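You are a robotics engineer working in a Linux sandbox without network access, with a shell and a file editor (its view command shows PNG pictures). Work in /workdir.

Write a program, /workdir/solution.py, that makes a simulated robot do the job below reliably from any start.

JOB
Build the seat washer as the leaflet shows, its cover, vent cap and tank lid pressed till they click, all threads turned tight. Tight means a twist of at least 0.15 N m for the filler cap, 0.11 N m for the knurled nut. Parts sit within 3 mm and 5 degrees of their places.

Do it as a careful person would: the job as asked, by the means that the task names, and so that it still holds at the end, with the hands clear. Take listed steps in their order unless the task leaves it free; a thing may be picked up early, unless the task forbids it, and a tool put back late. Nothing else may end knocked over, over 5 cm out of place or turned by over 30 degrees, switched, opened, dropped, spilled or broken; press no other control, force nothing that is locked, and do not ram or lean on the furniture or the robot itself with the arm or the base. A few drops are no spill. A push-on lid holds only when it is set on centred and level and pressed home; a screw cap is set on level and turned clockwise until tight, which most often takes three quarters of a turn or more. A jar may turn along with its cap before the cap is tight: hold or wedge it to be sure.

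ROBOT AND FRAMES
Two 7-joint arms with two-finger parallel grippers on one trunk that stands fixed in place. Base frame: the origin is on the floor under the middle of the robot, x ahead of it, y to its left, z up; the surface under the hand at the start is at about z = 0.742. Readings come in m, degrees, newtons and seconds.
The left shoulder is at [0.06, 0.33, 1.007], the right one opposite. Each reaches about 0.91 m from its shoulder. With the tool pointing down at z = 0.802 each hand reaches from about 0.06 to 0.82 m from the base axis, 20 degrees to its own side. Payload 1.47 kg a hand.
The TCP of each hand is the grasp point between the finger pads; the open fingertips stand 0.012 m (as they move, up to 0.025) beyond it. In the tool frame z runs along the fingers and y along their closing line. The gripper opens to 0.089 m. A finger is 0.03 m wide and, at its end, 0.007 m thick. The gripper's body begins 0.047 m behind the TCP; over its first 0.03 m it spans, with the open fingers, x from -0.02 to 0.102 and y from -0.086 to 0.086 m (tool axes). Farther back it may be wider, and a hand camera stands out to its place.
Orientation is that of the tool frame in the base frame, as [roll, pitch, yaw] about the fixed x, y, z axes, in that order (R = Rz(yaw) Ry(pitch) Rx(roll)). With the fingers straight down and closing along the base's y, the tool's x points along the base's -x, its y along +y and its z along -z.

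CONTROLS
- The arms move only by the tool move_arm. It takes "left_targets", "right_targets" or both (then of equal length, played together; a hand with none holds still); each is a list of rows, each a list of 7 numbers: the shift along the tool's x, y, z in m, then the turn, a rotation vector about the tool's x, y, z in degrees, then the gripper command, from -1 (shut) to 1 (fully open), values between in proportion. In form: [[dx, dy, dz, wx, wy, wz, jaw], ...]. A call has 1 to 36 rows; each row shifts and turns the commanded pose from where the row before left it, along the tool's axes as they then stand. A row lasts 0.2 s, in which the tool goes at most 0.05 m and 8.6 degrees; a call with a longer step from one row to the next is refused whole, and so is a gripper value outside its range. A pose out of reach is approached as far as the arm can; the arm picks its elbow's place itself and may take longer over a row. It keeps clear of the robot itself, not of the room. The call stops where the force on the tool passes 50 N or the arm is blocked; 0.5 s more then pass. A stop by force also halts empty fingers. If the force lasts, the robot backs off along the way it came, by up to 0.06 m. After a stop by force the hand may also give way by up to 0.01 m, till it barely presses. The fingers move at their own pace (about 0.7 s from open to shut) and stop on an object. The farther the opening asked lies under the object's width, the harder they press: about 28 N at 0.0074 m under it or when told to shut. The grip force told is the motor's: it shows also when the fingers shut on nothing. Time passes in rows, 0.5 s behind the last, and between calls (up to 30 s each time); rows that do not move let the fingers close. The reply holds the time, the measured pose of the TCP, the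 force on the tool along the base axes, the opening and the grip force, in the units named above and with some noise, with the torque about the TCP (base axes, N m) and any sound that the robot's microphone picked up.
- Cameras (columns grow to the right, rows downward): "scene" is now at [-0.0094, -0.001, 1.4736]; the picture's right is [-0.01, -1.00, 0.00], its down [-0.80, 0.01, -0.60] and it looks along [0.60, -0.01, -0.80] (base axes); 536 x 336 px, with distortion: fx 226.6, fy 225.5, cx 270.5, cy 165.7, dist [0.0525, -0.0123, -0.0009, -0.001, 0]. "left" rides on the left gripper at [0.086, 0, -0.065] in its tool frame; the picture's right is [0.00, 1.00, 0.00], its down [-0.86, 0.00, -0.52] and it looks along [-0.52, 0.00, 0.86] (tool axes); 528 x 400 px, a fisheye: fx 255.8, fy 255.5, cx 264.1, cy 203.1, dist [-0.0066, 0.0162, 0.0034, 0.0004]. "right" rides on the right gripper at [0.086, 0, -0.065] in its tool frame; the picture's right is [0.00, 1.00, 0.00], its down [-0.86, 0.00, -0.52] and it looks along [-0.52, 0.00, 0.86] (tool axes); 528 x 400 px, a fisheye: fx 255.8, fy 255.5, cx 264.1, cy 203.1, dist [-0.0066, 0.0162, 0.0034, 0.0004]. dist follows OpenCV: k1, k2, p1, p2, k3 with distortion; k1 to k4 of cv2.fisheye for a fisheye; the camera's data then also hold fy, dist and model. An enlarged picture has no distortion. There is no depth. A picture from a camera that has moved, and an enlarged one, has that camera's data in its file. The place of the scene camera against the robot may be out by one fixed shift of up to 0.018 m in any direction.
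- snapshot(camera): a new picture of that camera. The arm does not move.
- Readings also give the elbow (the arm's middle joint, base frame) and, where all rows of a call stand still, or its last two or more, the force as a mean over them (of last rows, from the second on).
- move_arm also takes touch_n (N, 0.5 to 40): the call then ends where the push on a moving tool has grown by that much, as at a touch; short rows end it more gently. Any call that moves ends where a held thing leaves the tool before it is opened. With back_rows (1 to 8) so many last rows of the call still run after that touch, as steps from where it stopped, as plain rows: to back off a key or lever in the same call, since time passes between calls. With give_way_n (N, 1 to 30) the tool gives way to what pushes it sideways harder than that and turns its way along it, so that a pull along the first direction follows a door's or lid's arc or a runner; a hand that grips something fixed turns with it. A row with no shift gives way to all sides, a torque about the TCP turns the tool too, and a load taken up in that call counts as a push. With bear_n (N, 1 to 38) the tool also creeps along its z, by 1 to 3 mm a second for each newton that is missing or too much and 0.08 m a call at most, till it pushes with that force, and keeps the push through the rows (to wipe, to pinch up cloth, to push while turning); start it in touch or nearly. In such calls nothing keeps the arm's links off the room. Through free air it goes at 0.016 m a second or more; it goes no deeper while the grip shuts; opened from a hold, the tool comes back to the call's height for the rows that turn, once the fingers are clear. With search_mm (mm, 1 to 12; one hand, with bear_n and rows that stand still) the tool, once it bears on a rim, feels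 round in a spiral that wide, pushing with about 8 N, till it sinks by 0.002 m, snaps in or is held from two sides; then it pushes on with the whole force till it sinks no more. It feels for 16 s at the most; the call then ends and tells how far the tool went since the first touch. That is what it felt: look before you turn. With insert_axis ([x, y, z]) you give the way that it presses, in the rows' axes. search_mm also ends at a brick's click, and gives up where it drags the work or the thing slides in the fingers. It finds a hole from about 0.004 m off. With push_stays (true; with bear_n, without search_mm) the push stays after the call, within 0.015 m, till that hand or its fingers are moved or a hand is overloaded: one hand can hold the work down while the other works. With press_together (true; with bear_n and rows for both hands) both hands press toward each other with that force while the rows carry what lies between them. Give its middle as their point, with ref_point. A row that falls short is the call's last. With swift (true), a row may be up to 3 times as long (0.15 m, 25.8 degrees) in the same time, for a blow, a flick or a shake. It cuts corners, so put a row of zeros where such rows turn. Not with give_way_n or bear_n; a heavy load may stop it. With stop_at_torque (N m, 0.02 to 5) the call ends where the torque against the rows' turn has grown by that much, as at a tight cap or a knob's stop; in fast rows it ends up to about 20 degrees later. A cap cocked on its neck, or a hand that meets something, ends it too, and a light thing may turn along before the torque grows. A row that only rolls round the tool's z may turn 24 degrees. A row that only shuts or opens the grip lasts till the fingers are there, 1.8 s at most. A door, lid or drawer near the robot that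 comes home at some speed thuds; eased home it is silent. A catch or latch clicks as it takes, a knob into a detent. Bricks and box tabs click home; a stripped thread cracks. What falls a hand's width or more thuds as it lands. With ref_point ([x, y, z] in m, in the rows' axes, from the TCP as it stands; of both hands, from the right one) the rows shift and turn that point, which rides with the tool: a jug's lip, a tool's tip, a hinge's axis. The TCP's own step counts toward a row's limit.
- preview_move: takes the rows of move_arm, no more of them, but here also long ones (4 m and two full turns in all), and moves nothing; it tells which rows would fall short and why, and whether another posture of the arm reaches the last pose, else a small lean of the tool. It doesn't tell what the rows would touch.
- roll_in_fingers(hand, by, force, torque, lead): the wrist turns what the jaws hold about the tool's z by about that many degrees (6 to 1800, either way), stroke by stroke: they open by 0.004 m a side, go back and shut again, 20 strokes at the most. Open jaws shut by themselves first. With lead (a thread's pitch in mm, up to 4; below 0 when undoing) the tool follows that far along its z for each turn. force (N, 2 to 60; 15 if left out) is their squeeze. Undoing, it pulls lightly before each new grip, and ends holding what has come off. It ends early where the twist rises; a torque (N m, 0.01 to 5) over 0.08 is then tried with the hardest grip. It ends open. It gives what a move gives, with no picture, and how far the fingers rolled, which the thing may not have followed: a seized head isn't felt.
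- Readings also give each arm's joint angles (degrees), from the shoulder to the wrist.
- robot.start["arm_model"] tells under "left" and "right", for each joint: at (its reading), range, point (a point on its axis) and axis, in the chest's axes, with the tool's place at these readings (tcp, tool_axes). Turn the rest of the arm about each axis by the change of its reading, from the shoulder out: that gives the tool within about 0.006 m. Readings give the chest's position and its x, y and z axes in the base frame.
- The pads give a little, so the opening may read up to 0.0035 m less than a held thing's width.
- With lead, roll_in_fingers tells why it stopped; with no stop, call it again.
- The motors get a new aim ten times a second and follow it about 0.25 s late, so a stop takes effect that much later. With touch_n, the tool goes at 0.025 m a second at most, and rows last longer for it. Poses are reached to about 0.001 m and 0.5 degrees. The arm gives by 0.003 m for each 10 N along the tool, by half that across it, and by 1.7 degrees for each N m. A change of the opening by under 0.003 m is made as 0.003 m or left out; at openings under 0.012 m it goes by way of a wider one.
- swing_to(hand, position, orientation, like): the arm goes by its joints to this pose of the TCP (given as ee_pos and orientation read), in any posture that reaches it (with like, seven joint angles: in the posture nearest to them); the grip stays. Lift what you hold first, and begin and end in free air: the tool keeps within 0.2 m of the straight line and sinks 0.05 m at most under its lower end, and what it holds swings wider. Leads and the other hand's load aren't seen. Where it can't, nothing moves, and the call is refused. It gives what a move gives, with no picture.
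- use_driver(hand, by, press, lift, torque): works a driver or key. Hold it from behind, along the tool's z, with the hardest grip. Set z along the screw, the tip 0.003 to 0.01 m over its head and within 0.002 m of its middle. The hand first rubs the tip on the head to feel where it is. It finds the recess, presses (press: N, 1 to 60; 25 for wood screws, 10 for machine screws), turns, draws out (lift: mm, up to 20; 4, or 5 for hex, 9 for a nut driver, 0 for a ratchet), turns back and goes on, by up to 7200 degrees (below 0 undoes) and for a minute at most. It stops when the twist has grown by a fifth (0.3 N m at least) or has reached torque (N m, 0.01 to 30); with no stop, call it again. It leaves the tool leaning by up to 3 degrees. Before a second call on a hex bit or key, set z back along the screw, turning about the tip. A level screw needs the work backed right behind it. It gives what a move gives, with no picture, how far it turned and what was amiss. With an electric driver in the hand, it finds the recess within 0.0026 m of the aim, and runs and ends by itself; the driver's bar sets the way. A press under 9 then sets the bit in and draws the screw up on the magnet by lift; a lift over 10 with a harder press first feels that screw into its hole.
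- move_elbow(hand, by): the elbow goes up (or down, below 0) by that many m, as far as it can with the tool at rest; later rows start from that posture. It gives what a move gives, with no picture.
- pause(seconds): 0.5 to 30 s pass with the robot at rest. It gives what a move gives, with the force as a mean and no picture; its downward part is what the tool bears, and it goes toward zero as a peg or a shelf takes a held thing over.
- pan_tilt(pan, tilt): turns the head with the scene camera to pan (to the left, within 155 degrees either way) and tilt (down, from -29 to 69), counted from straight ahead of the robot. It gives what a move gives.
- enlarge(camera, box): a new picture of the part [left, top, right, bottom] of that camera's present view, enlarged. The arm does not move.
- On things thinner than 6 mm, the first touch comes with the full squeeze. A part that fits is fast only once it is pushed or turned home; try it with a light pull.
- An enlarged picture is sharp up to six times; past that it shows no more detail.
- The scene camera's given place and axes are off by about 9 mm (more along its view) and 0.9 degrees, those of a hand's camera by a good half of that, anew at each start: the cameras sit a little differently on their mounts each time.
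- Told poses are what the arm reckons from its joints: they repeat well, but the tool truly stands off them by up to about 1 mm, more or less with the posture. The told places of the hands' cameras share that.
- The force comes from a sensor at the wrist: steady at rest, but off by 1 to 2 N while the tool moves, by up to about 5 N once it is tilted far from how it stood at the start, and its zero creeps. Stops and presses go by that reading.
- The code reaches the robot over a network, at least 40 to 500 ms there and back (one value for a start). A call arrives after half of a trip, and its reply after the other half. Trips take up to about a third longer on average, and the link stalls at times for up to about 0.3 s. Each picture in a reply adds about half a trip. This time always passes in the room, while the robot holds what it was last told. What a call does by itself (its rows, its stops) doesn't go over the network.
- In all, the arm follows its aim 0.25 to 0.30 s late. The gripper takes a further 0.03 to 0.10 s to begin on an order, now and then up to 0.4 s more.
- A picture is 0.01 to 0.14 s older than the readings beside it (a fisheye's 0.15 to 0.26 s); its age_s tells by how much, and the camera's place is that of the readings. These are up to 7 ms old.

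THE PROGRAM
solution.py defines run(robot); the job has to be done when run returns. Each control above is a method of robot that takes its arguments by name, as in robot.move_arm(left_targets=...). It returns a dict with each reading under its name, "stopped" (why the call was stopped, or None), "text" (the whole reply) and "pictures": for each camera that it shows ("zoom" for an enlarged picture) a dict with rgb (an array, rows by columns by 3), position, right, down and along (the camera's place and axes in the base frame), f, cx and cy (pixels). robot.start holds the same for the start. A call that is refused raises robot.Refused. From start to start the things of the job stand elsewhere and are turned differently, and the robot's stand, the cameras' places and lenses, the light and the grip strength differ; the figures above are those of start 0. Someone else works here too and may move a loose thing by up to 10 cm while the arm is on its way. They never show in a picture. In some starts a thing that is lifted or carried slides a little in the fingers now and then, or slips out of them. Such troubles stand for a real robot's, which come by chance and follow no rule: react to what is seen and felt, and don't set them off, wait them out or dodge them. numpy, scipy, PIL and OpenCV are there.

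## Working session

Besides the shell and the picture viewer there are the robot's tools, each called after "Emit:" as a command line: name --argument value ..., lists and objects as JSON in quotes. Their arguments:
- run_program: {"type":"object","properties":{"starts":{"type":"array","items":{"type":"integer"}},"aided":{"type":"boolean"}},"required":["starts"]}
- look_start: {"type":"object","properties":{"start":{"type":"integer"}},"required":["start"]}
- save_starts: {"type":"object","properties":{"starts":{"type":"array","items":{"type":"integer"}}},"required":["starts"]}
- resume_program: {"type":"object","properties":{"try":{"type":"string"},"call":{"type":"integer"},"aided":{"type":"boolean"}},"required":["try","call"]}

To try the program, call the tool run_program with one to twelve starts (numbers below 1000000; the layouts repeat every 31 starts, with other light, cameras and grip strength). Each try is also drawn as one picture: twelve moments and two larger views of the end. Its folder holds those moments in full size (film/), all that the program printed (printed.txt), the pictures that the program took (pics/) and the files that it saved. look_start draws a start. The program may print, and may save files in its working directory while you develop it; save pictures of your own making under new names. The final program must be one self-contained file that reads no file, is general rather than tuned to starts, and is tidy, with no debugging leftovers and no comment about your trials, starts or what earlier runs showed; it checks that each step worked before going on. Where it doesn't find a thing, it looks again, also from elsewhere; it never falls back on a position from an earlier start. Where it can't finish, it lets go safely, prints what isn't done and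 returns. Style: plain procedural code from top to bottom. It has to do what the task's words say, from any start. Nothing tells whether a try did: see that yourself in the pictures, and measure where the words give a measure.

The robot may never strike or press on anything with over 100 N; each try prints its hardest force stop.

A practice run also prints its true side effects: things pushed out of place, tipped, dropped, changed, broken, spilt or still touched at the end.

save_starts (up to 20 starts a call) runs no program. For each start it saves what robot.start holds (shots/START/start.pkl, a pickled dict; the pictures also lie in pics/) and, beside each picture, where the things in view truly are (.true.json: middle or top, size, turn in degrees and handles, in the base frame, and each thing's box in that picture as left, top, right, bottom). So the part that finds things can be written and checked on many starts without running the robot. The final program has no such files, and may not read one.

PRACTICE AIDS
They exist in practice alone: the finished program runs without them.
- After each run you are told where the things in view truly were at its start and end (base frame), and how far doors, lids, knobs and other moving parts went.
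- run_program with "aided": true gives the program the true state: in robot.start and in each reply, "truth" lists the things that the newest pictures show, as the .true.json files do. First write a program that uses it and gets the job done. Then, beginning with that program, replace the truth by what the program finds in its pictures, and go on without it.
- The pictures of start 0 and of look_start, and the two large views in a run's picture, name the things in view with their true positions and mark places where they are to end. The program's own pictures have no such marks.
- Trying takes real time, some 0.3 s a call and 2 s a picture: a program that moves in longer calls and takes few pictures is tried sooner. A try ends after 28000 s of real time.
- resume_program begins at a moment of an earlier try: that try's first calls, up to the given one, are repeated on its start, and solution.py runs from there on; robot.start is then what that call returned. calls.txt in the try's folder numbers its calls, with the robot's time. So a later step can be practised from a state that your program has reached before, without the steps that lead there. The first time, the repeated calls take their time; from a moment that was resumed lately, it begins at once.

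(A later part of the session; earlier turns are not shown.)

```bash
cd /workdir; cat src/g_handling.py src/h_threads.py src/i_main.py
```

```text
# ---------------------------------------------------------------- handling parts

def place_of(step, like=None):
    """Where a step's part belongs; of the poses that come to the same, the one turned most like another."""
    pose = things[step.parent]["pose"] @ shift(*step.place)
    if like is None:
        return pose
    spin = bearing((inverse(pose) @ like)[:3, 0])
    return pose @ turn(Z * (180 * np.round(spin / 180) if step.name in OBLONG else spin))


def sight_washer(picture, step):
    """Finds afresh what is built so far, and on it the part that carries a step's part. Returns whether it was seen."""
    base = levelled(things["base"]["pose"])
    relocate("base", raised(base, FLOOR - base[2, 3]))
    built = [done for done in STEPS[:STEPS.index(step)] if things[done.name]["fitted"]]
    for done in built:
        things[done.name]["pose"] = place_of(done, things[done.name]["pose"])
    names, base = ["base"] + [done.name for done in built], things["base"]["pose"]
    washer = joined([(body(name)[0], (inverse(base) @ things[name]["pose"])[:3, 3]) for name in names])
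    views, others, slack = [(picture, washer)], bodies(*names), (2, 2, 1, 0.15, 0.15, 0.4)
    _, pose = sweep([picture], washer, [base], grid(0.7, (X, 2.8), (Y, 2.8)), 0.7, others)
    pose, share, count = refine(views, pose, slack, others, expected=base)
    if share < CLEARLY:
        _, moved = sweep([picture], washer, [base @ turn(Z * yaw) for yaw in np.arange(-3, 3.1, 0.75)],
                         grid(1, (X, 10), (Y, 10)), 1, others)
        moved, moved_share, _ = refine(views, moved, slack, others)
        if moved_share > max(share + 0.15, CLEARLY - 0.05):
            pose, share = moved, moved_share
    if DEBUG: note('   washer', round(share, 2), count, dstr(base, pose), pstr(pose)); _mark2(picture, pose)
    if count < 30 or share < PLAINLY:
        return False
    relocate("base", pose)
    if step.parent != "base":
        sight(picture, step.parent, 1.4, (0.7, 0.7, 0.2, 0.5, 0.5, 1), CLEARLY - 0.1)
    return True


def sight_loose(picture, name):
    """Finds a loose part exactly. It may stand tilted, or lie the other way round."""
    before = things[name]["pose"]
    share = sight(picture, name, 8, (3, 3, 0.7, 0.2, 0.2, 3), PLAINLY)
    if share < CLEARLY:
        share = sight_askew(picture, name, [before], 4, max(share + 0.1, PLAINLY)) or share
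    if not share:
        now["lost"] = name
        raise Trouble("it isn't where it was")
    if name == "cover" and lying(before) and turn_end_for_end([picture], (3, 3, 0.7, 0.2, 0.2, 3), (2, 1.5, 1, 0.6)):
        raise Trouble("it lies the other way round")


def pick(plan):
    """Takes a part and returns its pose in the tool's frame."""
    name, hand = plan.name, plan.hand
    grasp = plan.start @ plan.hold
    take_turn(hand)
    swing(hand, at_height(hand, grasp, HIGH))
    grip(hand, plan.pinch.width + LEEWAY)
    if keep_track(wide(hand)):
        raise Trouble("something has been moved")
    top = carry(things[name]["pose"], body(name)[0]["edges"][:, :3])[:, 2].max()
    rise = top + 12 - carry(grasp, hand_balls(opening(hand))[:, :3])[:, 2].min()
    go(hand, at_height(hand, grasp, max(OVER_ALL, grasp[2, 3] + rise + 10 - FLOOR)))
    lower(hand, leaned(hand, raised(grasp, rise)))
    sight_loose(look(hand, middle_of(name), 280 if name in OBLONG or lying(plan.start) else 200), name)
    grasp = squared(things[name]["pose"], things[name]["kind"]) @ plan.hold
    lower(hand, raised(grasp, min(rise - 3, 40)), grasp)
    take_hold(hand, plan.pinch)
    now["held"] = plan._replace(start=things[name]["pose"])
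    seen = inverse(tool(hand)) @ things[name]["pose"]
    in_hand = turn(Y * turn_of(seen @ plan.hold)[1]) @ inverse(plan.hold)
    middle = carry(plan.hold, Z * fingertip(plan.pinch.width))
    in_hand[:3, 3] += (carry(seen, middle) - carry(in_hand, middle)) * (1, 0, 1)
    now["in hand"] = in_hand


def held_pose():
    return tool(now["held"].hand) @ now["in hand"]


def tool_for(pose):
    """The pose of the tool that has the held part in this pose."""
    return pose @ inverse(now["in hand"])


def convey(goal):
    """Carries the held part over whatever stands near its way, and lowers it to the goal."""
    name, hand = now["held"].name, now["held"].hand
    start, end = tool(hand), tool_for(goal)
    track = np.linspace(start[:2, 3], end[:2, 3], 12)
    tops = [carry(pose, model["edges"][:, :3])[:, 2].max() for model, pose in bodies(name)
            if np.linalg.norm(track - pose[:2, 3], axis=1).min() < model["radius"] + 130]
    hangs = max(pose[2, 3] - carry(pose @ now["in hand"], body(name)[0]["edges"][:, :3])[:, 2].min() for pose in (start, end))
    level = max(max(tops, default=FLOOR) + 20 + max(hangs, 30), start[2, 3] + 30, end[2, 3] + 20)
    go(hand, leaned(hand, raised(start, 30)), step=15, within=99)
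    go(hand, leaned(hand, raised(start, level - start[2, 3])), leaned(hand, raised(end, level - end[2, 3])), within=99)
    go(hand, end, step=5, touch_n=5)


def see_held(picture):
    """Notes how the held part sits in the fingers now."""
    name = now["held"].name
    share = sight_held(picture, name, now["in hand"])
    now["in hand"] = inverse(picture["tool"]) @ things[name]["pose"]
    return share


def within_room(pose, rise):
    """Whether the hand can bring the held part down into a pose, as it sits in the fingers."""
    held, poses = now["held"], np.array([tool_for(raised(pose, by)) for by in (0, rise)])
    return spare_reach(held.hand, poses).min() > -1 and room(poses, held.pinch.width, bodies(held.name)).min() > -1


def press(hand, axis, force, rows, **options):
    now["told"][hand] = None
    return call("move_arm", **{hand + "_targets": [row(hand)] * int(np.clip(rows, 6, 36))}, bear_n=force,
                insert_axis=(axis @ tool(hand)[:3, :3]).tolist(), **options)


def let_go(hand, pinch):
    now["held"] = None
    grip(hand, pinch.width + 8)
    go(hand, leaned(hand, raised(tool(hand), min(pinch.high - pinch.low + 15, 40))), step=12, within=99)


def set_down(pose):
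    """Sets the held part down on the table."""
    held = now["held"]
    convey(raised(pose, 30))
    see_held(look(held.hand, carry(held_pose(), Z * held.pinch.high), 280))
    go(held.hand, tool_for(raised(pose, 16 if lying(held.start) else 8)), step=15)
    move(held.hand, tool_for(raised(pose, -5)), step=2, touch_n=2.5)
    things[held.name]["pose"] = pose
    let_go(held.hand, held.pinch)


def height_over(seat, pose):
    return (inverse(seat) @ pose)[2, 3]


def ease_in(step, seat):
    """Lowers a soft part, which a push would turn in the fingers, into the mouth of its place.

    Where it meets the rim, it is lifted and tried a little to one side. Returns the seat as the hand felt it, if it did.
    """
    hand = now["held"].hand
    for aside in ((0, 0), (1.3, 0), (-1.3, 0), (0, 1.5), (0, -1.5), (2.6, 0), (-2.6, 0)):
        mouth = shift(*tool(hand)[:3, :2] @ aside * (1, 1, 0)) @ seat
        go(hand, tool_for(mouth @ shift(z=step.entry + 2)))
        move(hand, tool_for(mouth @ shift(z=step.entry - 6)), step=1, rest=1, touch_n=2.5)
        if height_over(seat, held_pose()) < step.entry - 4.5:
            return mouth
    return None


def line_up(step):
    """Looks at the held part and at its place, and returns the pose in which it will sit there."""
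    picture = look(now["held"].hand, carry(place_of(step), Z * (step.entry + 15)), 300)
    things[step.name]["pose"] = held_pose()
    if not sight_washer(picture, step):
        now["lost"] = "base"
        raise Trouble("the base isn't where it was")
    if see_held(picture) < FOUND:
        raise Trouble("it doesn't sit in the fingers as it should")
    seat = place_of(step, held_pose())
    if not within_room(seat, step.entry):
        raise Trouble("it has slid too far in the fingers")
    return seat


def settle(step, feel):
    """Lowers the held part into its place, feeling round for the way in if need be. Returns whether it went in."""
    hand, seat = now["held"].hand, line_up(step)
    now["heard"] = ""
    if step.name in ("boot", "foam"):
        felt = ease_in(step, seat)
        seat = seat if felt is None else felt
    else:
        go(hand, tool_for(seat @ shift(z=step.entry + 2)))
    move(hand, tool_for(seat @ shift(z=step.rest - 3)), step=4, touch_n=3)
    for options in ({}, {"search_mm": feel}):
        press(hand, -seat[:3, 2], step.push, 6 + (height_over(seat, held_pose()) - step.rest) / 2, **options)
        if not holding(hand, now["held"].pinch):
            raise Trouble("it slipped out of the fingers")
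        if height_over(seat, held_pose()) < step.rest + min(4, (step.entry - step.rest) / 2):
            things[step.name]["pose"] = seat @ shift(z=step.rest)
            return True
    go(hand, tool_for(seat @ shift(z=step.entry + 8)), step=10)
    return False


def sits_right(step, highest):
    """Whether a step's part is thought to sit level in its place, no higher over it than that."""
    pose = things[step.name]["pose"]
    off = inverse(place_of(step, pose)) @ pose
    return np.hypot(*off[:2, 3]) < 5 and -5 < off[2, 3] < highest + 3.5 and np.linalg.norm(turn_of(off)) < 5


def sight_seated(picture, step, highest):
    """Finds a part that has been set in its place. Returns the share of its edges that were found."""
    name = step.name
    sight_washer(picture, step)
    seat = place_of(step, things[name]["pose"])
    heights = np.linspace(0, highest, int(highest / 1.5) + 1) if now["fast"] == name else [highest]
    things[name]["pose"] = sweep([picture], body(name)[0], [seat @ shift(z=z) for z in heights],
                                 grid(0.7, (X, 0.7), (Y, 0.7)), 0.7, bodies(name))[1]
    share = sight(picture, name, 1.4, (0.7, 0.7, 2, 2, 2, 1), PLAINLY)
    if share < 0.85:
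        share = sight_askew(picture, name, [seat], min(step.entry, 30), max(share + 0.1, PLAINLY)) or share
    if DEBUG: note('   seated', name, round(share, 2), dstr(seat, things[name]["pose"]))
    return share


def second_look(hand, name):
    """A picture of a part from higher up and farther round it; the hand then comes back."""
    start, middle = aim(hand), middle_of(name)
    higher = leaned(hand, raised(start, 70))
    go(hand, higher, leaned(hand, turn(-Z * np.copysign(60, wrist_roll(hand, start)), middle) @ higher), within=99)
    picture = look(hand, middle, 220)
    go(hand, higher, start, within=99)
    return picture


def check_seated(step, hand, highest):
    """Looks whether a part sits in its place, no higher over it than that. If not, it counts as loose unless it is fast."""
    name = step.name
    share = sight_seated(look(hand, middle_of(name), 300), step, highest)
    if not (share and sits_right(step, highest)):
        share = sight_seated(second_look(hand, name), step, highest)
    right = share > 0 and sits_right(step, highest)
    things[name]["fitted"] = right or now["fast"] == name
    if not share:
        now["lost"] = name
    if not right:
        raise Trouble("it doesn't sit right")


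def put_on(step):
    """Fetches a step's part and sets it in its place."""
    for _ in range(5):
        plan, final = plan_step(step)
        pick(plan)
        if final:
            break
        set_down(plan.goal)
    else:
        raise Trouble("no hand can get it there")
    convey(place_of(step, plan.goal) @ shift(z=step.entry + 8))
    if not any(settle(step, feel) for feel in (3, 4, 5)):
        raise Trouble("it doesn't go in")
    if "snap" in now["heard"] and step.fastening == "click":
        now["fast"] = step.name
    let_go(plan.hand, plan.pinch)
    check_seated(step, plan.hand, step.rest)
# ---------------------------------------------------------------- making parts fast

# For each part that clicks: the opening of the fingers whose tips press on it, and the height at which they do.
CLICKS = {"cover": (42, 104), "vent": (30, 22), "lid": (4, 27.6)}
# For each thread: its pitch, and the twist to turn it to, which lies well over the one asked for.
THREADS = {"nut": (1.0, 0.15), "cap": (3.0, 0.21)}


def come_over(step, hand, pose, rise, gap):
    """Brings the hand over a pose in the frame of a fitted part, and looks where that part is exactly."""
    goal = leaned(hand, raised(things[step.name]["pose"] @ pose, rise))
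    if np.linalg.norm((tool(hand) - goal)[:2, 3]) > 30 or angle_between(tool(hand)[:3, 2], goal[:3, 2]) > 15:
        swing(hand, at_height(hand, goal, HIGH))
    go(hand, goal)
    grip(hand, gap)
    check_seated(step, hand, step.rest)


def click(step):
    """Presses a part home with the fingertips."""
    name, (gap, top) = step.name, CLICKS[step.name]
    presses = np.array([shift(z=top) @ pointing(spin, tilt) @ shift(np.clip(3.5 * tilt, -14, 14), 0, -fingertip(gap))
                        for spin in range(0, 360, 15) for tilt in range(-16, 17, 4)])
    poses = things[name]["pose"] @ presses
    cost = {hand: costs(hand, poses, gap, bodies(name), poses[0, :3, 3], 30, 4) + [miss(hand, pose) / 60 for pose in poses]
            for hand in SIDE}
    hand = min(SIDE, key=lambda hand: cost[hand].min())
    if not np.isfinite(cost[hand].min()):
        raise Trouble("no hand can press it")
    chosen = presses[cost[hand].argmin()]
    take_turn(hand)
    come_over(step, hand, chosen, 30, gap)
    on_it = things[name]["pose"] @ chosen
    go(hand, raised(on_it, 6), step=12)
    if not move(hand, raised(on_it, -7), step=2, touch_n=4)["stopped"]:
        raise Trouble("the fingertips missed it")
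    for force in (22, 30, 38):
        press(hand, -Z, force, 8)
        if "snap" in now["heard"]:
            break
    if "snap" in now["heard"]:
        now["fast"] = name
    go(hand, raised(on_it, 30), step=12)
    if now["fast"] != name:
        things[name]["fitted"] = False
        raise Trouble("it doesn't click")


def strokes_for(name, hand, others, most):
    """The longest clockwise run of holds, 10 degrees apart, in which the hand can turn a part where it sits."""
    pose, pinch, best = things[name]["pose"], PINCHES[name][0], []
    facing = outward(hand, pose @ hold(pinch, 0, 0)) - bearing(pose[:3, 0])
    for tilt in range(0, 21, 4):
        holds = np.array([hold(pinch, facing + roll, tilt) for roll in range(140, -141, -10)])
        good = (spare_reach(hand, raised(pose @ holds, 8)) > 5) & (room(pose @ holds, pinch.width + 8, others) > 1)
        for first in sorted(range(len(good)), key=lambda k: abs(k + most / 2 - len(good) / 2)):
            count = np.argmin(np.r_[good[first:first + most], False])
            if count > len(best) + 1:
                best = holds[first:first + count]
    return best


def arc(hand, name, end):
    """Poses that lead the hand round a part's axis to the end pose."""
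    middle, start = things[name]["pose"], tool(hand)
    roll = roll_between(hand, start, end)
    unrolled = turn(-middle[:3, 2] * roll, middle[:3, 3]) @ end
    shares = np.linspace(0, 1, int(abs(roll) / 19.5) + 2)[1:]
    return [turn(middle[:3, 2] * roll * k, middle[:3, 3]) @ between(hand, start, unrolled, k) for k in shares]


def come_round(step, hand, holds):
    """Brings the open fingers down round a part that sits on its thread."""
    if len(holds) < 4:
        raise Trouble("there is no room to turn it")
    come_over(step, hand, holds[0], 30, PINCHES[step.name][0].width + 8)
    pose = things[step.name]["pose"] @ holds[0]
    go(hand, leaned(hand, raised(pose, 22)), step=12)
    lower(hand, pose)


def stroke(step, hand, holds, **options):
    """Rolls back round a part, grips it, turns it through the holds and lets go.

    Returns after how many degrees the turn was stopped, if it was.
    """
    name, pinch = step.name, PINCHES[step.name][0]
    start = things[name]["pose"]
    move(hand, *arc(hand, name, start @ holds[0]), bend=21, rest=2, swift=True)
    go(hand, start @ holds[0])
    grip(hand, pinch.width - pinch.squeeze)
    if not holding(hand, pinch):
        raise Trouble("the fingers missed it")
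    lead = np.clip(height_over(place_of(step), start), 0, THREADS[name][0] * (len(holds) - 1) / 36)
    stopped = move(hand, *arc(hand, name, start @ shift(z=-lead) @ holds[-1]), **options)["stopped"]
    turned = abs(roll_between(hand, start @ holds[0], tool(hand)))
    things[name]["pose"] = start @ shift(z=-min(lead, THREADS[name][0] * turned / 360))
    grip(hand, pinch.width + 8)
    return turned if stopped else None


def steady_motor(hand):
    """Pinches the impeller from the side with the other hand, so that the motor can't turn along with the nut.

    Returns the holds in which this hand can turn the nut beside it.
    """
    helper, impeller, pinch = other(hand), things["impeller"]["pose"], PINCHES["impeller"][0]
    toward = bearing(shoulder(helper) - impeller[:3, 3]) - bearing(impeller[:3, 0])
    best = (-np.inf, None, [])
    for aside in range(-60, 61, 10):
        for tilt in (50, 55, 60):
            pose = impeller @ shift(z=4) @ pointing(toward + aside, -tilt) @ shift(12.5, 0, 7 - fingertip(pinch.width))
            free = room(np.array([raised(pose, by) for by in (0, 30, 60)]), pinch.width + LEEWAY, bodies("impeller", "nut")).min()
            if free > 2:
                holds = strokes_for("nut", hand, bodies("nut") + [(hand_shape(pinch.width), pose)], 6)
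                merit = 3 * len(holds) - 40 / free - abs(aside) / 20 - abs(tilt - 55) / 5
                if merit > best[0]:
                    best = (merit, pose, holds)
    _, pose, holds = best
    if len(holds) < 4:
        raise Trouble("there is no room to hold the motor")
    take_turn(helper)
    swing(helper, raised(pose, 170))
    grip(helper, pinch.width + LEEWAY)
    go(helper, raised(pose, 35))
    lower(helper, pose)
    take_hold(helper, pinch)
    return holds


def screw(step):
    """Turns a part that rests on the start of its thread down until it is tight."""
    name, pinch, (pitch, torque) = step.name, PINCHES[step.name][0], THREADS[step.name]
    hand = max(SIDE, key=lambda hand: spare_reach(hand, place_of(step) @ hold(pinch, 0, 0)))
    take_turn(hand)
    holds = strokes_for(name, hand, bodies(name), 29 if name == "nut" else 14)
    come_round(step, hand, holds)
    now["fast"] = name
    if name == "nut":
        turns = np.clip(height_over(place_of(step), things[name]["pose"]) + 2, 0, step.rest + 1) / pitch
        for _ in range(int(np.ceil(turns * 36 / (len(holds) - 1)))):
            stroke(step, hand, holds, bend=21, rest=1, swift=True)
        let_go(hand, pinch)
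        holds = steady_motor(hand)
        come_round(step, hand, holds)
    before = None
    for _ in range(40):
        stop = stroke(step, hand, holds, bend=4, stop_at_torque=torque)
        if before is not None and stop is not None and stop < 30:
            break
        before = stop
    else:
        raise Trouble("it doesn't get tight")
    let_go(hand, pinch)
    check_seated(step, hand, 0)
    if name == "nut":
        park(hand)
        let_go(other(hand), PINCHES["impeller"][0])
# ---------------------------------------------------------------- the job

def clear_hands():
    """Puts down what is held and takes both hands up."""
    held = now["held"]
    if held and holding(held.hand, held.pinch):
        places = [shift(*place) @ turn(Z * bearing(held_pose()[:3, 0])) for place in free_places(held.name, bodies(held.name))]
        on_table = lying(held.start) or held.start[2, 3] < FLOOR + 8
        set_down(next((pose for pose in [held.start] * int(on_table) + places if within_room(pose, 30)), held.start))
    elif held:
        things[held.name]["pose"] = shift(*held_pose()[:2, 3], FLOOR)
        now.update(held=None, lost=held.name)
    for hand in sorted(SIDE, key=lambda hand: -tool(hand)[2, 3]):
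        if now["reply"][hand + "_grasp_force"] > 0.5:
            grip(hand, opening(hand) + 10)
        withdraw(hand)
        if tool(other(hand))[2, 3] < FLOOR + HIGH - 10:
            park(hand)


def fit(step):
    """Does one step of the leaflet, starting it afresh when something goes wrong."""
    for attempt in range(7):
        try:
            clear_hands()
            for name in (now["lost"], None if step.name in things else step.name):
                if name:
                    seek(name)
                if name == step.name:
                    things[name]["fitted"] = now["fast"] == name or sits_right(step, step.rest)
            now["lost"] = None
            if not things[step.name]["fitted"]:
                put_on(step)
            if step.fastening == "click":
                click(step)
            if step.fastening == "thread":
                screw(step)
            return
        except (Trouble, now["robot"].Refused) as trouble:
            print(f"{step.name}: {trouble}")
    raise Trouble(f"the {step.name} can't be fitted")


def run(robot):
    things.clear()
    now.update(robot=robot, reply=robot.start, mount={}, mat={}, told={},
               asked=dict.fromkeys(SIDE, FULLY_OPEN), held=None, lost=None, fast=None, heard="")
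    to_do = list(STEPS)
    try:
        for hand in SIDE:
            calibrate(hand)
        survey()
        while to_do:
            fit(to_do[0])
            to_do.pop(0)
    except (Trouble, robot.Refused) as trouble:
        print(f"Giving up: {trouble}.")
    try:
        clear_hands()
        for hand in SIDE:
            park(hand)
    except (Trouble, robot.Refused) as trouble:
        print(f"The hands aren't parked: {trouble}.")
    print("Not done: " + ", ".join(step.name for step in to_do) if to_do else "The seat washer is built.")
```

```bash
cd /workdir; cat build.py ed.py dev.py
```

```text
"""build.py [exp.py|-] [run_dir tag]   (no arguments: the final program)"""
import glob,sys,base64,pickle
src='\n\n'.join(open(f).read().rstrip('\n')+'\n' for f in sorted(glob.glob('/workdir/src/[a-z]_*.py')))
if len(sys.argv)>1:
    st=None
    if len(sys.argv)>3:
        raw=open(f'/workdir/runs/{sys.argv[2]}/state_{sys.argv[3]}.pkl','rb').read();d=pickle.loads(raw);d['calls']=int(sys.argv[4]) if len(sys.argv)>4 else d['calls'];raw=pickle.dumps(d);st=base64.b64encode(raw).decode();print('resume at call',pickle.loads(raw)['calls'])
    src+='\nRESUME=%r\n'%st+open('/workdir/dev.py').read()
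    if sys.argv[1]!='-': src+=open(sys.argv[1]).read()
else:
    src=''.join(l for l in src.splitlines(True) if 'if DEBUG:' not in l)
compile(src,'solution.py','exec');open('/workdir/solution.py','w').write(src);print(src.count('\n'),'lines')
def sub(f,a,b):
    f='/workdir/src/'+[x for x in __import__('os').listdir('/workdir/src') if x.startswith(f)][0]
    s=open(f).read();assert s.count(a)==1,(f,a,s.count(a));open(f,'w').write(s.replace(a,b))
def redef(f,name,new):
    import re
    f='/workdir/src/'+[x for x in __import__('os').listdir('/workdir/src') if x.startswith(f)][0]
    s=open(f).read();m=re.search(r'^def %s\(.*?(?=^\S|\Z)'%name,s,re.S|re.M);assert m,name
    tail=m.group(0)[len(m.group(0).rstrip('\n')):]
    open(f,'w').write(s[:m.start()]+(new.strip('\n')+tail if new else '')+s[m.end():])

# ================================================================ development hooks
import pickle, time, base64, traceback, os
np.set_printoptions(precision=2, suppress=True, linewidth=170)
DEV = {"calls": 0, "pics": 0, "truth": {}, "items": {}}
LOG = open("log.txt", "w")
def note(*a):
    LOG.write(' '.join(map(str, a)) + '\n'); LOG.flush()
def pstr(T): return '%s tilt %.1f yaw %.1f' % (T[:3, 3].round(2), angle_between(T[:3, 2], Z), bearing(T[:3, 0]))
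def dstr(a, b):
    d = inverse(a) @ b
    return 'd%s r%s' % ((b - a)[:3, 3].round(2), turn_of(b @ inverse(a)).round(2))
_call = call
def call(control, **k):
    DEV["calls"] += 1
    try:
        r = _call(control, **k)
    except Exception as e:
        note('#%d' % DEV["calls"], control, 'REFUSED', e); raise
    if r.get("truth"): DEV["truth"] = r["truth"]
    if "clock" in r:
        h = k.get("hand") or ("left" if "left_targets" in k else "right" if "right_targets" in k else DEV.get("hand", "left"))
        DEV["hand"] = h
        opts = {a: (np.round(b, 2).tolist() if isinstance(b, list) else b) for a, b in k.items() if a not in ("hand", "position", "orientation", "like") and not a.endswith("_targets")}
        extra = {a: b for a, b in r.items() if a not in DEV["keys"] and "joints allow" not in a and not a.startswith("stopped") and "mean force" not in a}
        note('#%d' % DEV["calls"], '%.0fs' % r["clock"], control[:5], h[0].upper(), len(k.get(h + "_targets", "")), opts or '', (np.array(r[h + "_ee_pos"]) * 1000).round(1).tolist(),
             'F', r[h + "_contact_force"], 'Tz', r[h + "_wrist_torque"][2], 'g %.1f' % (r[h + "_finger_gap"] * 1000), r[h + "_grasp_force"],
             ('J%s' % np.round(r[h + "_joint angles"]).astype(int).tolist()) if len(k.get(h + "_targets", "123456789")) > 8 and control != "pause" else '', (r["stopped"] or '').replace("the force on the tool changed by as much as was asked","TOUCH").split("; the commanded")[0], extra or '')
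    return r
_enlarged = enlarged
def enlarged(hand, box, rows=None):
    p = _enlarged(hand, box, rows); DEV["pics"] += 1; p["id"] = DEV["calls"]; p["hand"] = hand
    ok, png = cv2.imencode('.png', p["rgb"])
    pickle.dump(dict({k: v for k, v in p.items() if k not in ("tone", "fields", "noise", "rgb")}, png=png, things=pickle.loads(pickle.dumps(things)), truth=DEV["truth"],
                     now=plain_now()), open("p%04d.pkl" % p["id"], "wb"))
    note('#%d' % DEV["calls"], 'picture', hand)
    return p
def plain_now():
    d = {k: v for k, v in now.items() if k not in ("robot", "reply")}
    if d.get("held"): d["held"] = tuple(tuple(x) if isinstance(x, tuple) else x for x in d["held"])
    return d
def _mark(picture, name):
    if "id" in picture:
        with open("p%04d.pkl" % picture["id"], "ab") as f: pickle.dump((name, things[name]["pose"]), f)
def _mark2(picture, pose):
    if "id" in picture:
        with open("p%04d.pkl" % picture["id"], "ab") as f: pickle.dump(("base", pose), f)
_askew = sight_askew
def sight_askew(picture, name, *a, **k):
    s = _askew(picture, name, *a, **k); note('   askew', name, round(s, 2), pstr(things[name]["pose"])); _mark(picture, name); return s
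_sight = sight
def sight(picture, name, *a, **k):
    before = things[name]["pose"]; s = _sight(picture, name, *a, **k)
    note('   sight', name, s if not isinstance(s, float) else round(s, 2), dstr(before, things[name]["pose"]), pstr(things[name]["pose"])); _mark(picture, name)
    return s
_sight_held = sight_held
def sight_held(picture, name, in_hand, *a, **k):
    s = _sight_held(picture, name, in_hand, *a, **k); d = inverse(picture["tool"]) @ things[name]["pose"]
    note('   held', name, s if not isinstance(s, float) else round(s, 2), dstr(in_hand, d)); _mark(picture, name)
    return s
def checkpoint(tag, **extra):
    note('=== checkpoint', tag, 'call', DEV["calls"])
    pickle.dump(dict(now=plain_now(), things=things, calls=DEV["calls"], extra=extra), open("state_%s.pkl" % tag.replace(' ', '_'), "wb"))
def dev_begin(robot):
    DEV["keys"] = set(robot.start) | {"truth", "taken"}
    DEV["keys"] = {k for k in DEV["keys"] if k.startswith(("left_", "right_", "chest", "head")) or k in ("stopped", "text", "clock", "pictures", "arm_model", "truth")}
    if RESUME:
        s = pickle.loads(base64.b64decode(RESUME)); now.update(s["now"]); things.update(s["things"]); DEV["calls"] = s["calls"]
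        now.update(robot=robot, reply=robot.start)
        if now["held"]: now["held"] = Plan(*now["held"])._replace(pinch=Pinch(*now["held"][3]))
        return s["extra"]
TRUE = {"washer base": "base", "clean tank": "clean", "strainer": "strainer", "waste tank": "waste", "float": "float", "motor boot": "boot", "motor": "motor", "impeller": "impeller",
        "foam filter": "foam", "brush nozzle": "nozzle", "filler cap": "cap", "tank lid": "lid", "knurled nut": "nut", "motor cover": "cover", "tank seal": "seal", "vent cap": "vent"}

DEBUG = True
def true_of(kind, near):
    c = [t for t in DEV["truth"] if TRUE.get(t["name"]) == kind]
    return min(c, key=lambda t: np.linalg.norm(np.array(t["centre"]) * 1000 - near)) if c else None
def true_note(name):
    t = true_of(things[name]["kind"], middle_of(name))
    if t: note('      true-minus-mine', name, (np.array(t["centre"]) * 1000 - middle_of(name)).round(1), 'true', t["centre"], 'tilt', t["tilt"], 'yaw', t["yaw"])
def _wrap(fname, before=None, after=None):
    f = globals()[fname]
    def g(*a, **k):
        if before: before(*a, **k)
        r = f(*a, **k)
        if after: after(r, *a, **k)
        return r
    globals()[fname] = g
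def _plan_note(r, step):
    p, final = r
    note('PLAN', p.name, 'final' if final else 'RELAY', '%.0f' % p.cost, p.hand, 'pinch', p.pinch.width, 'tilt %.0f' % angle_between(p.hold[:3, 2], -Z), 'from', p.start[:3, 3].round(), 'roll %.0f' % wrist_roll(p.hand, p.start @ p.hold), 'to', p.goal[:3, 3].round(), 'roll %.0f' % wrist_roll(p.hand, p.goal @ p.hold))
_wrap('plan_step', after=_plan_note)
_wrap('fit', before=lambda step: checkpoint(step.name, first=STEPS.index(step)))
_wrap('search', after=lambda r, P, kind, *a: note('   search', kind, len(P), '%.2f' % r[0], '' if r[1] is None else pstr(r[1])))
_wrap('see_held', after=lambda r, p: true_note(now["held"].name))
_wrap('sight_loose', after=lambda r, p, name: true_note(name))
_wrap('check_seated', after=lambda r, step, *a: true_note(step.name))
_wrap('press', after=lambda r, *a, **k: now["held"] and note('   pressed', now["held"].name, [dstr(place_of(s, held_pose()), held_pose()) for s in STEPS if s.name == now["held"].name]))
_wrap('stroke', after=lambda r, *a, **k: note('   stroke', r))
_wrap('calibrate', after=lambda r, h: note('mount', h, dstr(CAMERA_MOUNT, now["mount"][h])))
_wrap('search_fallen', after=lambda r, P, kind, middle, *a: note('   fallen', kind, middle.round(), '%.2f' % r[0], '' if r[1] is None else pstr(r[1])))
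_wrap('seek', before=lambda name: note('SEEK', name), after=lambda r, name: (note('   sought', name, pstr(things[name]["pose"])), true_note(name)))
_wrap('ease_in', after=lambda r, step, seat: note('   eased', step.name, None if r is None else dstr(seat, r)))
_print = print
def print(*a):
    _print(*a); note('!!!', *a)
_run = run
def run(robot):
    try:
        extra = dev_begin(robot)
        if not RESUME: return _run(robot)
        for step in STEPS[extra["first"]:LAST]: fit(step)
        clear_hands()
    except Exception as e:
        note(traceback.format_exc()); _print('CRASH', repr(e)[:200])
LAST = 99
```

```bash
cd /workdir; grep -ho "'heard': '[^']*'" runs/03[4-7]*/log.txt | sort | uniq -c | sort -rn; grep -h "heard" runs/03[4-7]*/log.txt | grep -v "'heard': 'snap'" | cut -c1-260 | head -40
```

```text
     79 'heard': 'thud'
     71 'heard': 'snap'
      3 'heard': 'thud, thud'
      1 'heard': 'snap, snap'
      1 'heard': 'pop'
#475 1039s move_ R 11  [681.7, -306.5, 938.8] F [0.5, -0.5, 0.6] Tz 0.01 g 7.5 0.0 J[1, 32, 2, 78, -2, 70, 2] stopped in row 5 (right hand): the held thing left the tool {'heard': 'thud'}
#156 347s move_ L 11  [599.1, 146.4, 911.7] F [-0.1, 0.2, 0.3] Tz -0.01 g 8.4 0.0 J[16, 22, 3, 98, -1, 60, 8] stopped in row 5 (left hand): the held thing left the tool {'heard': 'thud'}
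#38 88s move_ R 9  [586.0, 158.8, 896.2] F [0.0, -0.1, 0.0] Tz 0.01 g 56.9 0.2 J[42, 49, 2, 59, -2, 63, -1]  {'heard': 'thud'}
#60 122s move_ L 14  [614.6, 31.5, 1004.8] F [0.0, 0.5, 0.4] Tz 0.0 g 42.5 0.0 J[21, 34, 11, 65, -6, 82, -52]  {'heard': 'thud'}
#104 189s move_ L 10  [554.0, 227.2, 905.3] F [0.3, 0.3, 0.4] Tz 0.0 g 51.5 0.1 J[40, 12, -30, 115, 7, 55, -69]  {'heard': 'thud'}
#127 226s move_ R 10  [560.8, 67.3, 912.7] F [0.0, -0.4, 0.0] Tz 0.01 g 39.2 0.0 J[28, 31, 13, 87, -8, 56, -32]  {'heard': 'thud'}
#174 306s move_ L 10  [549.9, -44.2, 914.8] F [0.4, 0.4, 0.6] Tz 0.0 g 54.0 0.0 J[38, 31, 0, 83, 0, 66, -38]  {'heard': 'thud'}
#200 345s move_ L 5  [404.8, 161.1, 992.5] F [0.6, 0.3, 0.4] Tz -0.01 g 35.6 0.0   {'heard': 'thud'}
#221 379s move_ R 9  [570.7, -69.9, 907.6] F [-0.4, -0.9, -0.5] Tz 0.0 g 25.9 0.1 J[17, 23, 11, 97, -5, 61, 62]  {'heard': 'thud'}
#62 154s move_ L 14  [593.2, 214.4, 915.1] F [-0.2, 0.0, -0.3] Tz 0.0 g 33.1 0.2 J[8, 17, 4, 105, -1, 58, -107] stopped in row 4 (left hand): the held thing left the tool {'heard': 'thud'}
#85 199s move_ R 11  [563.0, -109.2, 909.1] F [0.2, -0.8, 0.2] Tz 0.0 g 39.6 0.1 J[14, 18, 10, 104, -4, 58, 56]  {'heard': 'thud'}
#107 239s move_ R 9  [485.9, -89.7, 897.9] F [-0.1, -0.8, 0.3] Tz 0.01 g 35.6 0.0 J[32, 8, -3, 119, 0, 52, -31]  {'heard': 'thud'}
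#130 282s move_ L 9  [578.0, 20.0, 930.1] F [-0.5, -0.6, -0.2] Tz 0.0 g 40.7 0.2 J[32, 24, 3, 94, -14, 58, -108]  {'heard': 'thud'}
#153 327s move_ R 10  [589.0, -168.5, 931.1] F [-0.1, -1.1, 0.1] Tz -0.01 g 45.7 0.1 J[21, 17, -5, 101, 2, 62, -44]  {'heard': 'thud'}
#175 367s move_ R 11  [547.5, -4.9, 966.9] F [0.3, -0.9, -0.2] Tz 0.0 g 63.7 0.0 J[26, 23, 9, 87, -4, 70, 44]  {'heard': 'thud'}
#197 407s move_ R 10  [583.0, -73.8, 976.0] F [0.8, -0.7, 0.3] Tz 0.0 g 67.7 0.1 J[26, 22, 0, 87, 0, 71, 11]  {'heard': 'thud'}
#219 449s move_ R 9  [512.4, -196.1, 914.6] F [0.6, -1.1, 0.3] Tz -0.01 g 53.3 0.0 J[22, 4, -5, 121, 0, 55, -29]  {'heard': 'thud'}
#61 133s move_ R 11  [638.8, -72.0, 912.7] F [0.0, 0.3, 0.1] Tz 0.01 g 40.8 0.1 J[27, 35, -4, 77, 2, 68, -7]  {'heard': 'thud'}
#107 208s move_ L 9  [628.4, 44.3, 911.2] F [0.2, 0.0, -0.2] Tz -0.01 g 56.8 0.1 J[24, 31, 3, 84, -1, 59, -18]  {'heard': 'thud'}
#129 244s move_ L 9  [632.4, 121.2, 930.5] F [0.0, -0.1, 0.0] Tz -0.01 g 52.5 0.0 J[17, 22, 6, 96, -11, 54, -91]  {'heard': 'thud'}
#152 281s move_ R 9  [672.0, -211.1, 923.2] F [0.0, 0.5, 0.5] Tz 0.01 g 25.9 0.1 J[8, 29, 3, 85, 0, 62, 35]  {'heard': 'thud'}
#175 317s move_ L 9  [705.2, 49.6, 918.1] F [0.4, 0.4, -0.1] Tz 0.0 g 32.0 0.0 J[23, 57, 1, 38, -1, 83, 24]  {'heard': 'thud'}
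#198 354s move_ R 12  [674.3, -78.4, 905.6] F [-0.2, 0.2, 0.9] Tz 0.02 g 68.0 0.0 J[20, 43, 4, 65, -3, 72, -21]  {'heard': 'thud'}
#52 114s move_ R 10  [645.8, -89.5, 910.7] F [0.9, 0.8, -0.8] Tz -0.03 g 56.8 0.1 J[23, 22, 0, 105, -4, 34, 11]  {'heard': 'thud'}
#74 142s move_ R 9  [645.1, -89.6, 957.9] F [0.5, 0.3, -0.1] Tz -0.01 g 64.4 0.0 J[22, 33, 0, 72, 0, 74, 73]  {'heard': 'thud'}
#96 169s move_ R 10  [648.5, -221.4, 968.4] F [0.6, 0.2, -0.5] Tz -0.01 g 68.8 0.0 J[6, 25, 6, 83, -3, 72, -76]  {'heard': 'thud'}
#118 204s move_ R 9  [524.8, -204.6, 916.0] F [0.3, 0.5, -0.2] Tz -0.01 g 31.6 0.0 J[14, 5, 1, 120, 0, 55, 0]  {'heard': 'thud'}
#141 237s move_ L 9  [646.6, 4.6, 910.8] F [0.0, -0.2, -0.1] Tz 0.0 g 51.6 0.0 J[28, 45, 2, 61, -1, 74, -61]  {'heard': 'thud'}
#231 377s move_ R 10  [560.8, -271.1, 900.9] F [0.0, 0.8, -0.5] Tz -0.03 g 39.6 0.1 J[-11, 7, 16, 122, 4, 45, -43]  {'heard': 'thud'}
#39 90s move_ L 9  [532.8, 187.5, 1005.1] F [-0.3, -0.5, 0.3] Tz 0.01 g 42.5 0.1 J[12, 2, 5, 109, 1, 68, -66]  {'heard': 'thud'}
#61 124s move_ R 9  [620.6, -171.9, 904.9] F [0.0, -0.2, -0.2] Tz -0.02 g 26.0 0.2 J[12, 24, 4, 95, -2, 60, 34]  {'heard': 'thud'}
#106 188s move_ L 9  [644.7, 54.6, 934.1] F [0.1, -0.5, 0.3] Tz 0.01 g 45.3 0.0 J[25, 38, 0, 69, 0, 73, 26]  {'heard': 'thud'}
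#128 220s move_ L 9  [602.9, 50.3, 892.5] F [0.1, -0.4, 0.2] Tz 0.0 g 56.7 0.0 J[27, 31, 0, 87, 0, 62, -2]  {'heard': 'thud'}
#150 251s move_ L 10  [679.0, 79.2, 904.3] F [0.2, -0.3, 0.3] Tz 0.0 g 51.2 0.0 J[20, 44, 4, 63, -3, 73, -37]  {'heard': 'thud'}
#173 286s move_ R 10  [643.1, -133.7, 904.5] F [0.0, -0.2, -0.4] Tz -0.02 g 53.9 0.1 J[19, 31, 0, 84, 0, 64, -42]  {'heard': 'thud'}
#195 315s move_ R 9  [687.3, -22.2, 972.3] F [0.3, 0.0, -0.2] Tz -0.06 g 64.8 0.0 J[33, 36, -4, 71, -14, 60, 53]  {'heard': 'thud'}
#217 348s move_ R 10  [633.3, -76.8, 898.3] F [0.4, 0.0, 0.1] Tz -0.02 g 40.3 0.0 J[20, 34, 5, 81, -3, 65, -49]  {'heard': 'thud'}
#61 132s move_ L 9  [569.4, 206.6, 946.2] F [0.4, 0.2, 0.0] Tz 0.0 g 45.6 0.1 J[10, 10, 4, 108, 0, 60, -32]  {'heard': 'thud'}
#83 165s move_ L 9  [691.5, 199.5, 977.3] F [0.4, 0.1, 0.1] Tz 0.01 g 68.6 0.0 J[10, 37, 2, 63, -2, 80, -18]  {'heard': 'thud'}
#106 206s move_ R 9  [568.0, 56.9, 903.3] F [-0.7, 1.6, -0.1] Tz -0.06 g 67.5 0.1 J[45, 27, -20, 103, 70, 51, -108]  {'heard': 'thud, thud'}
```

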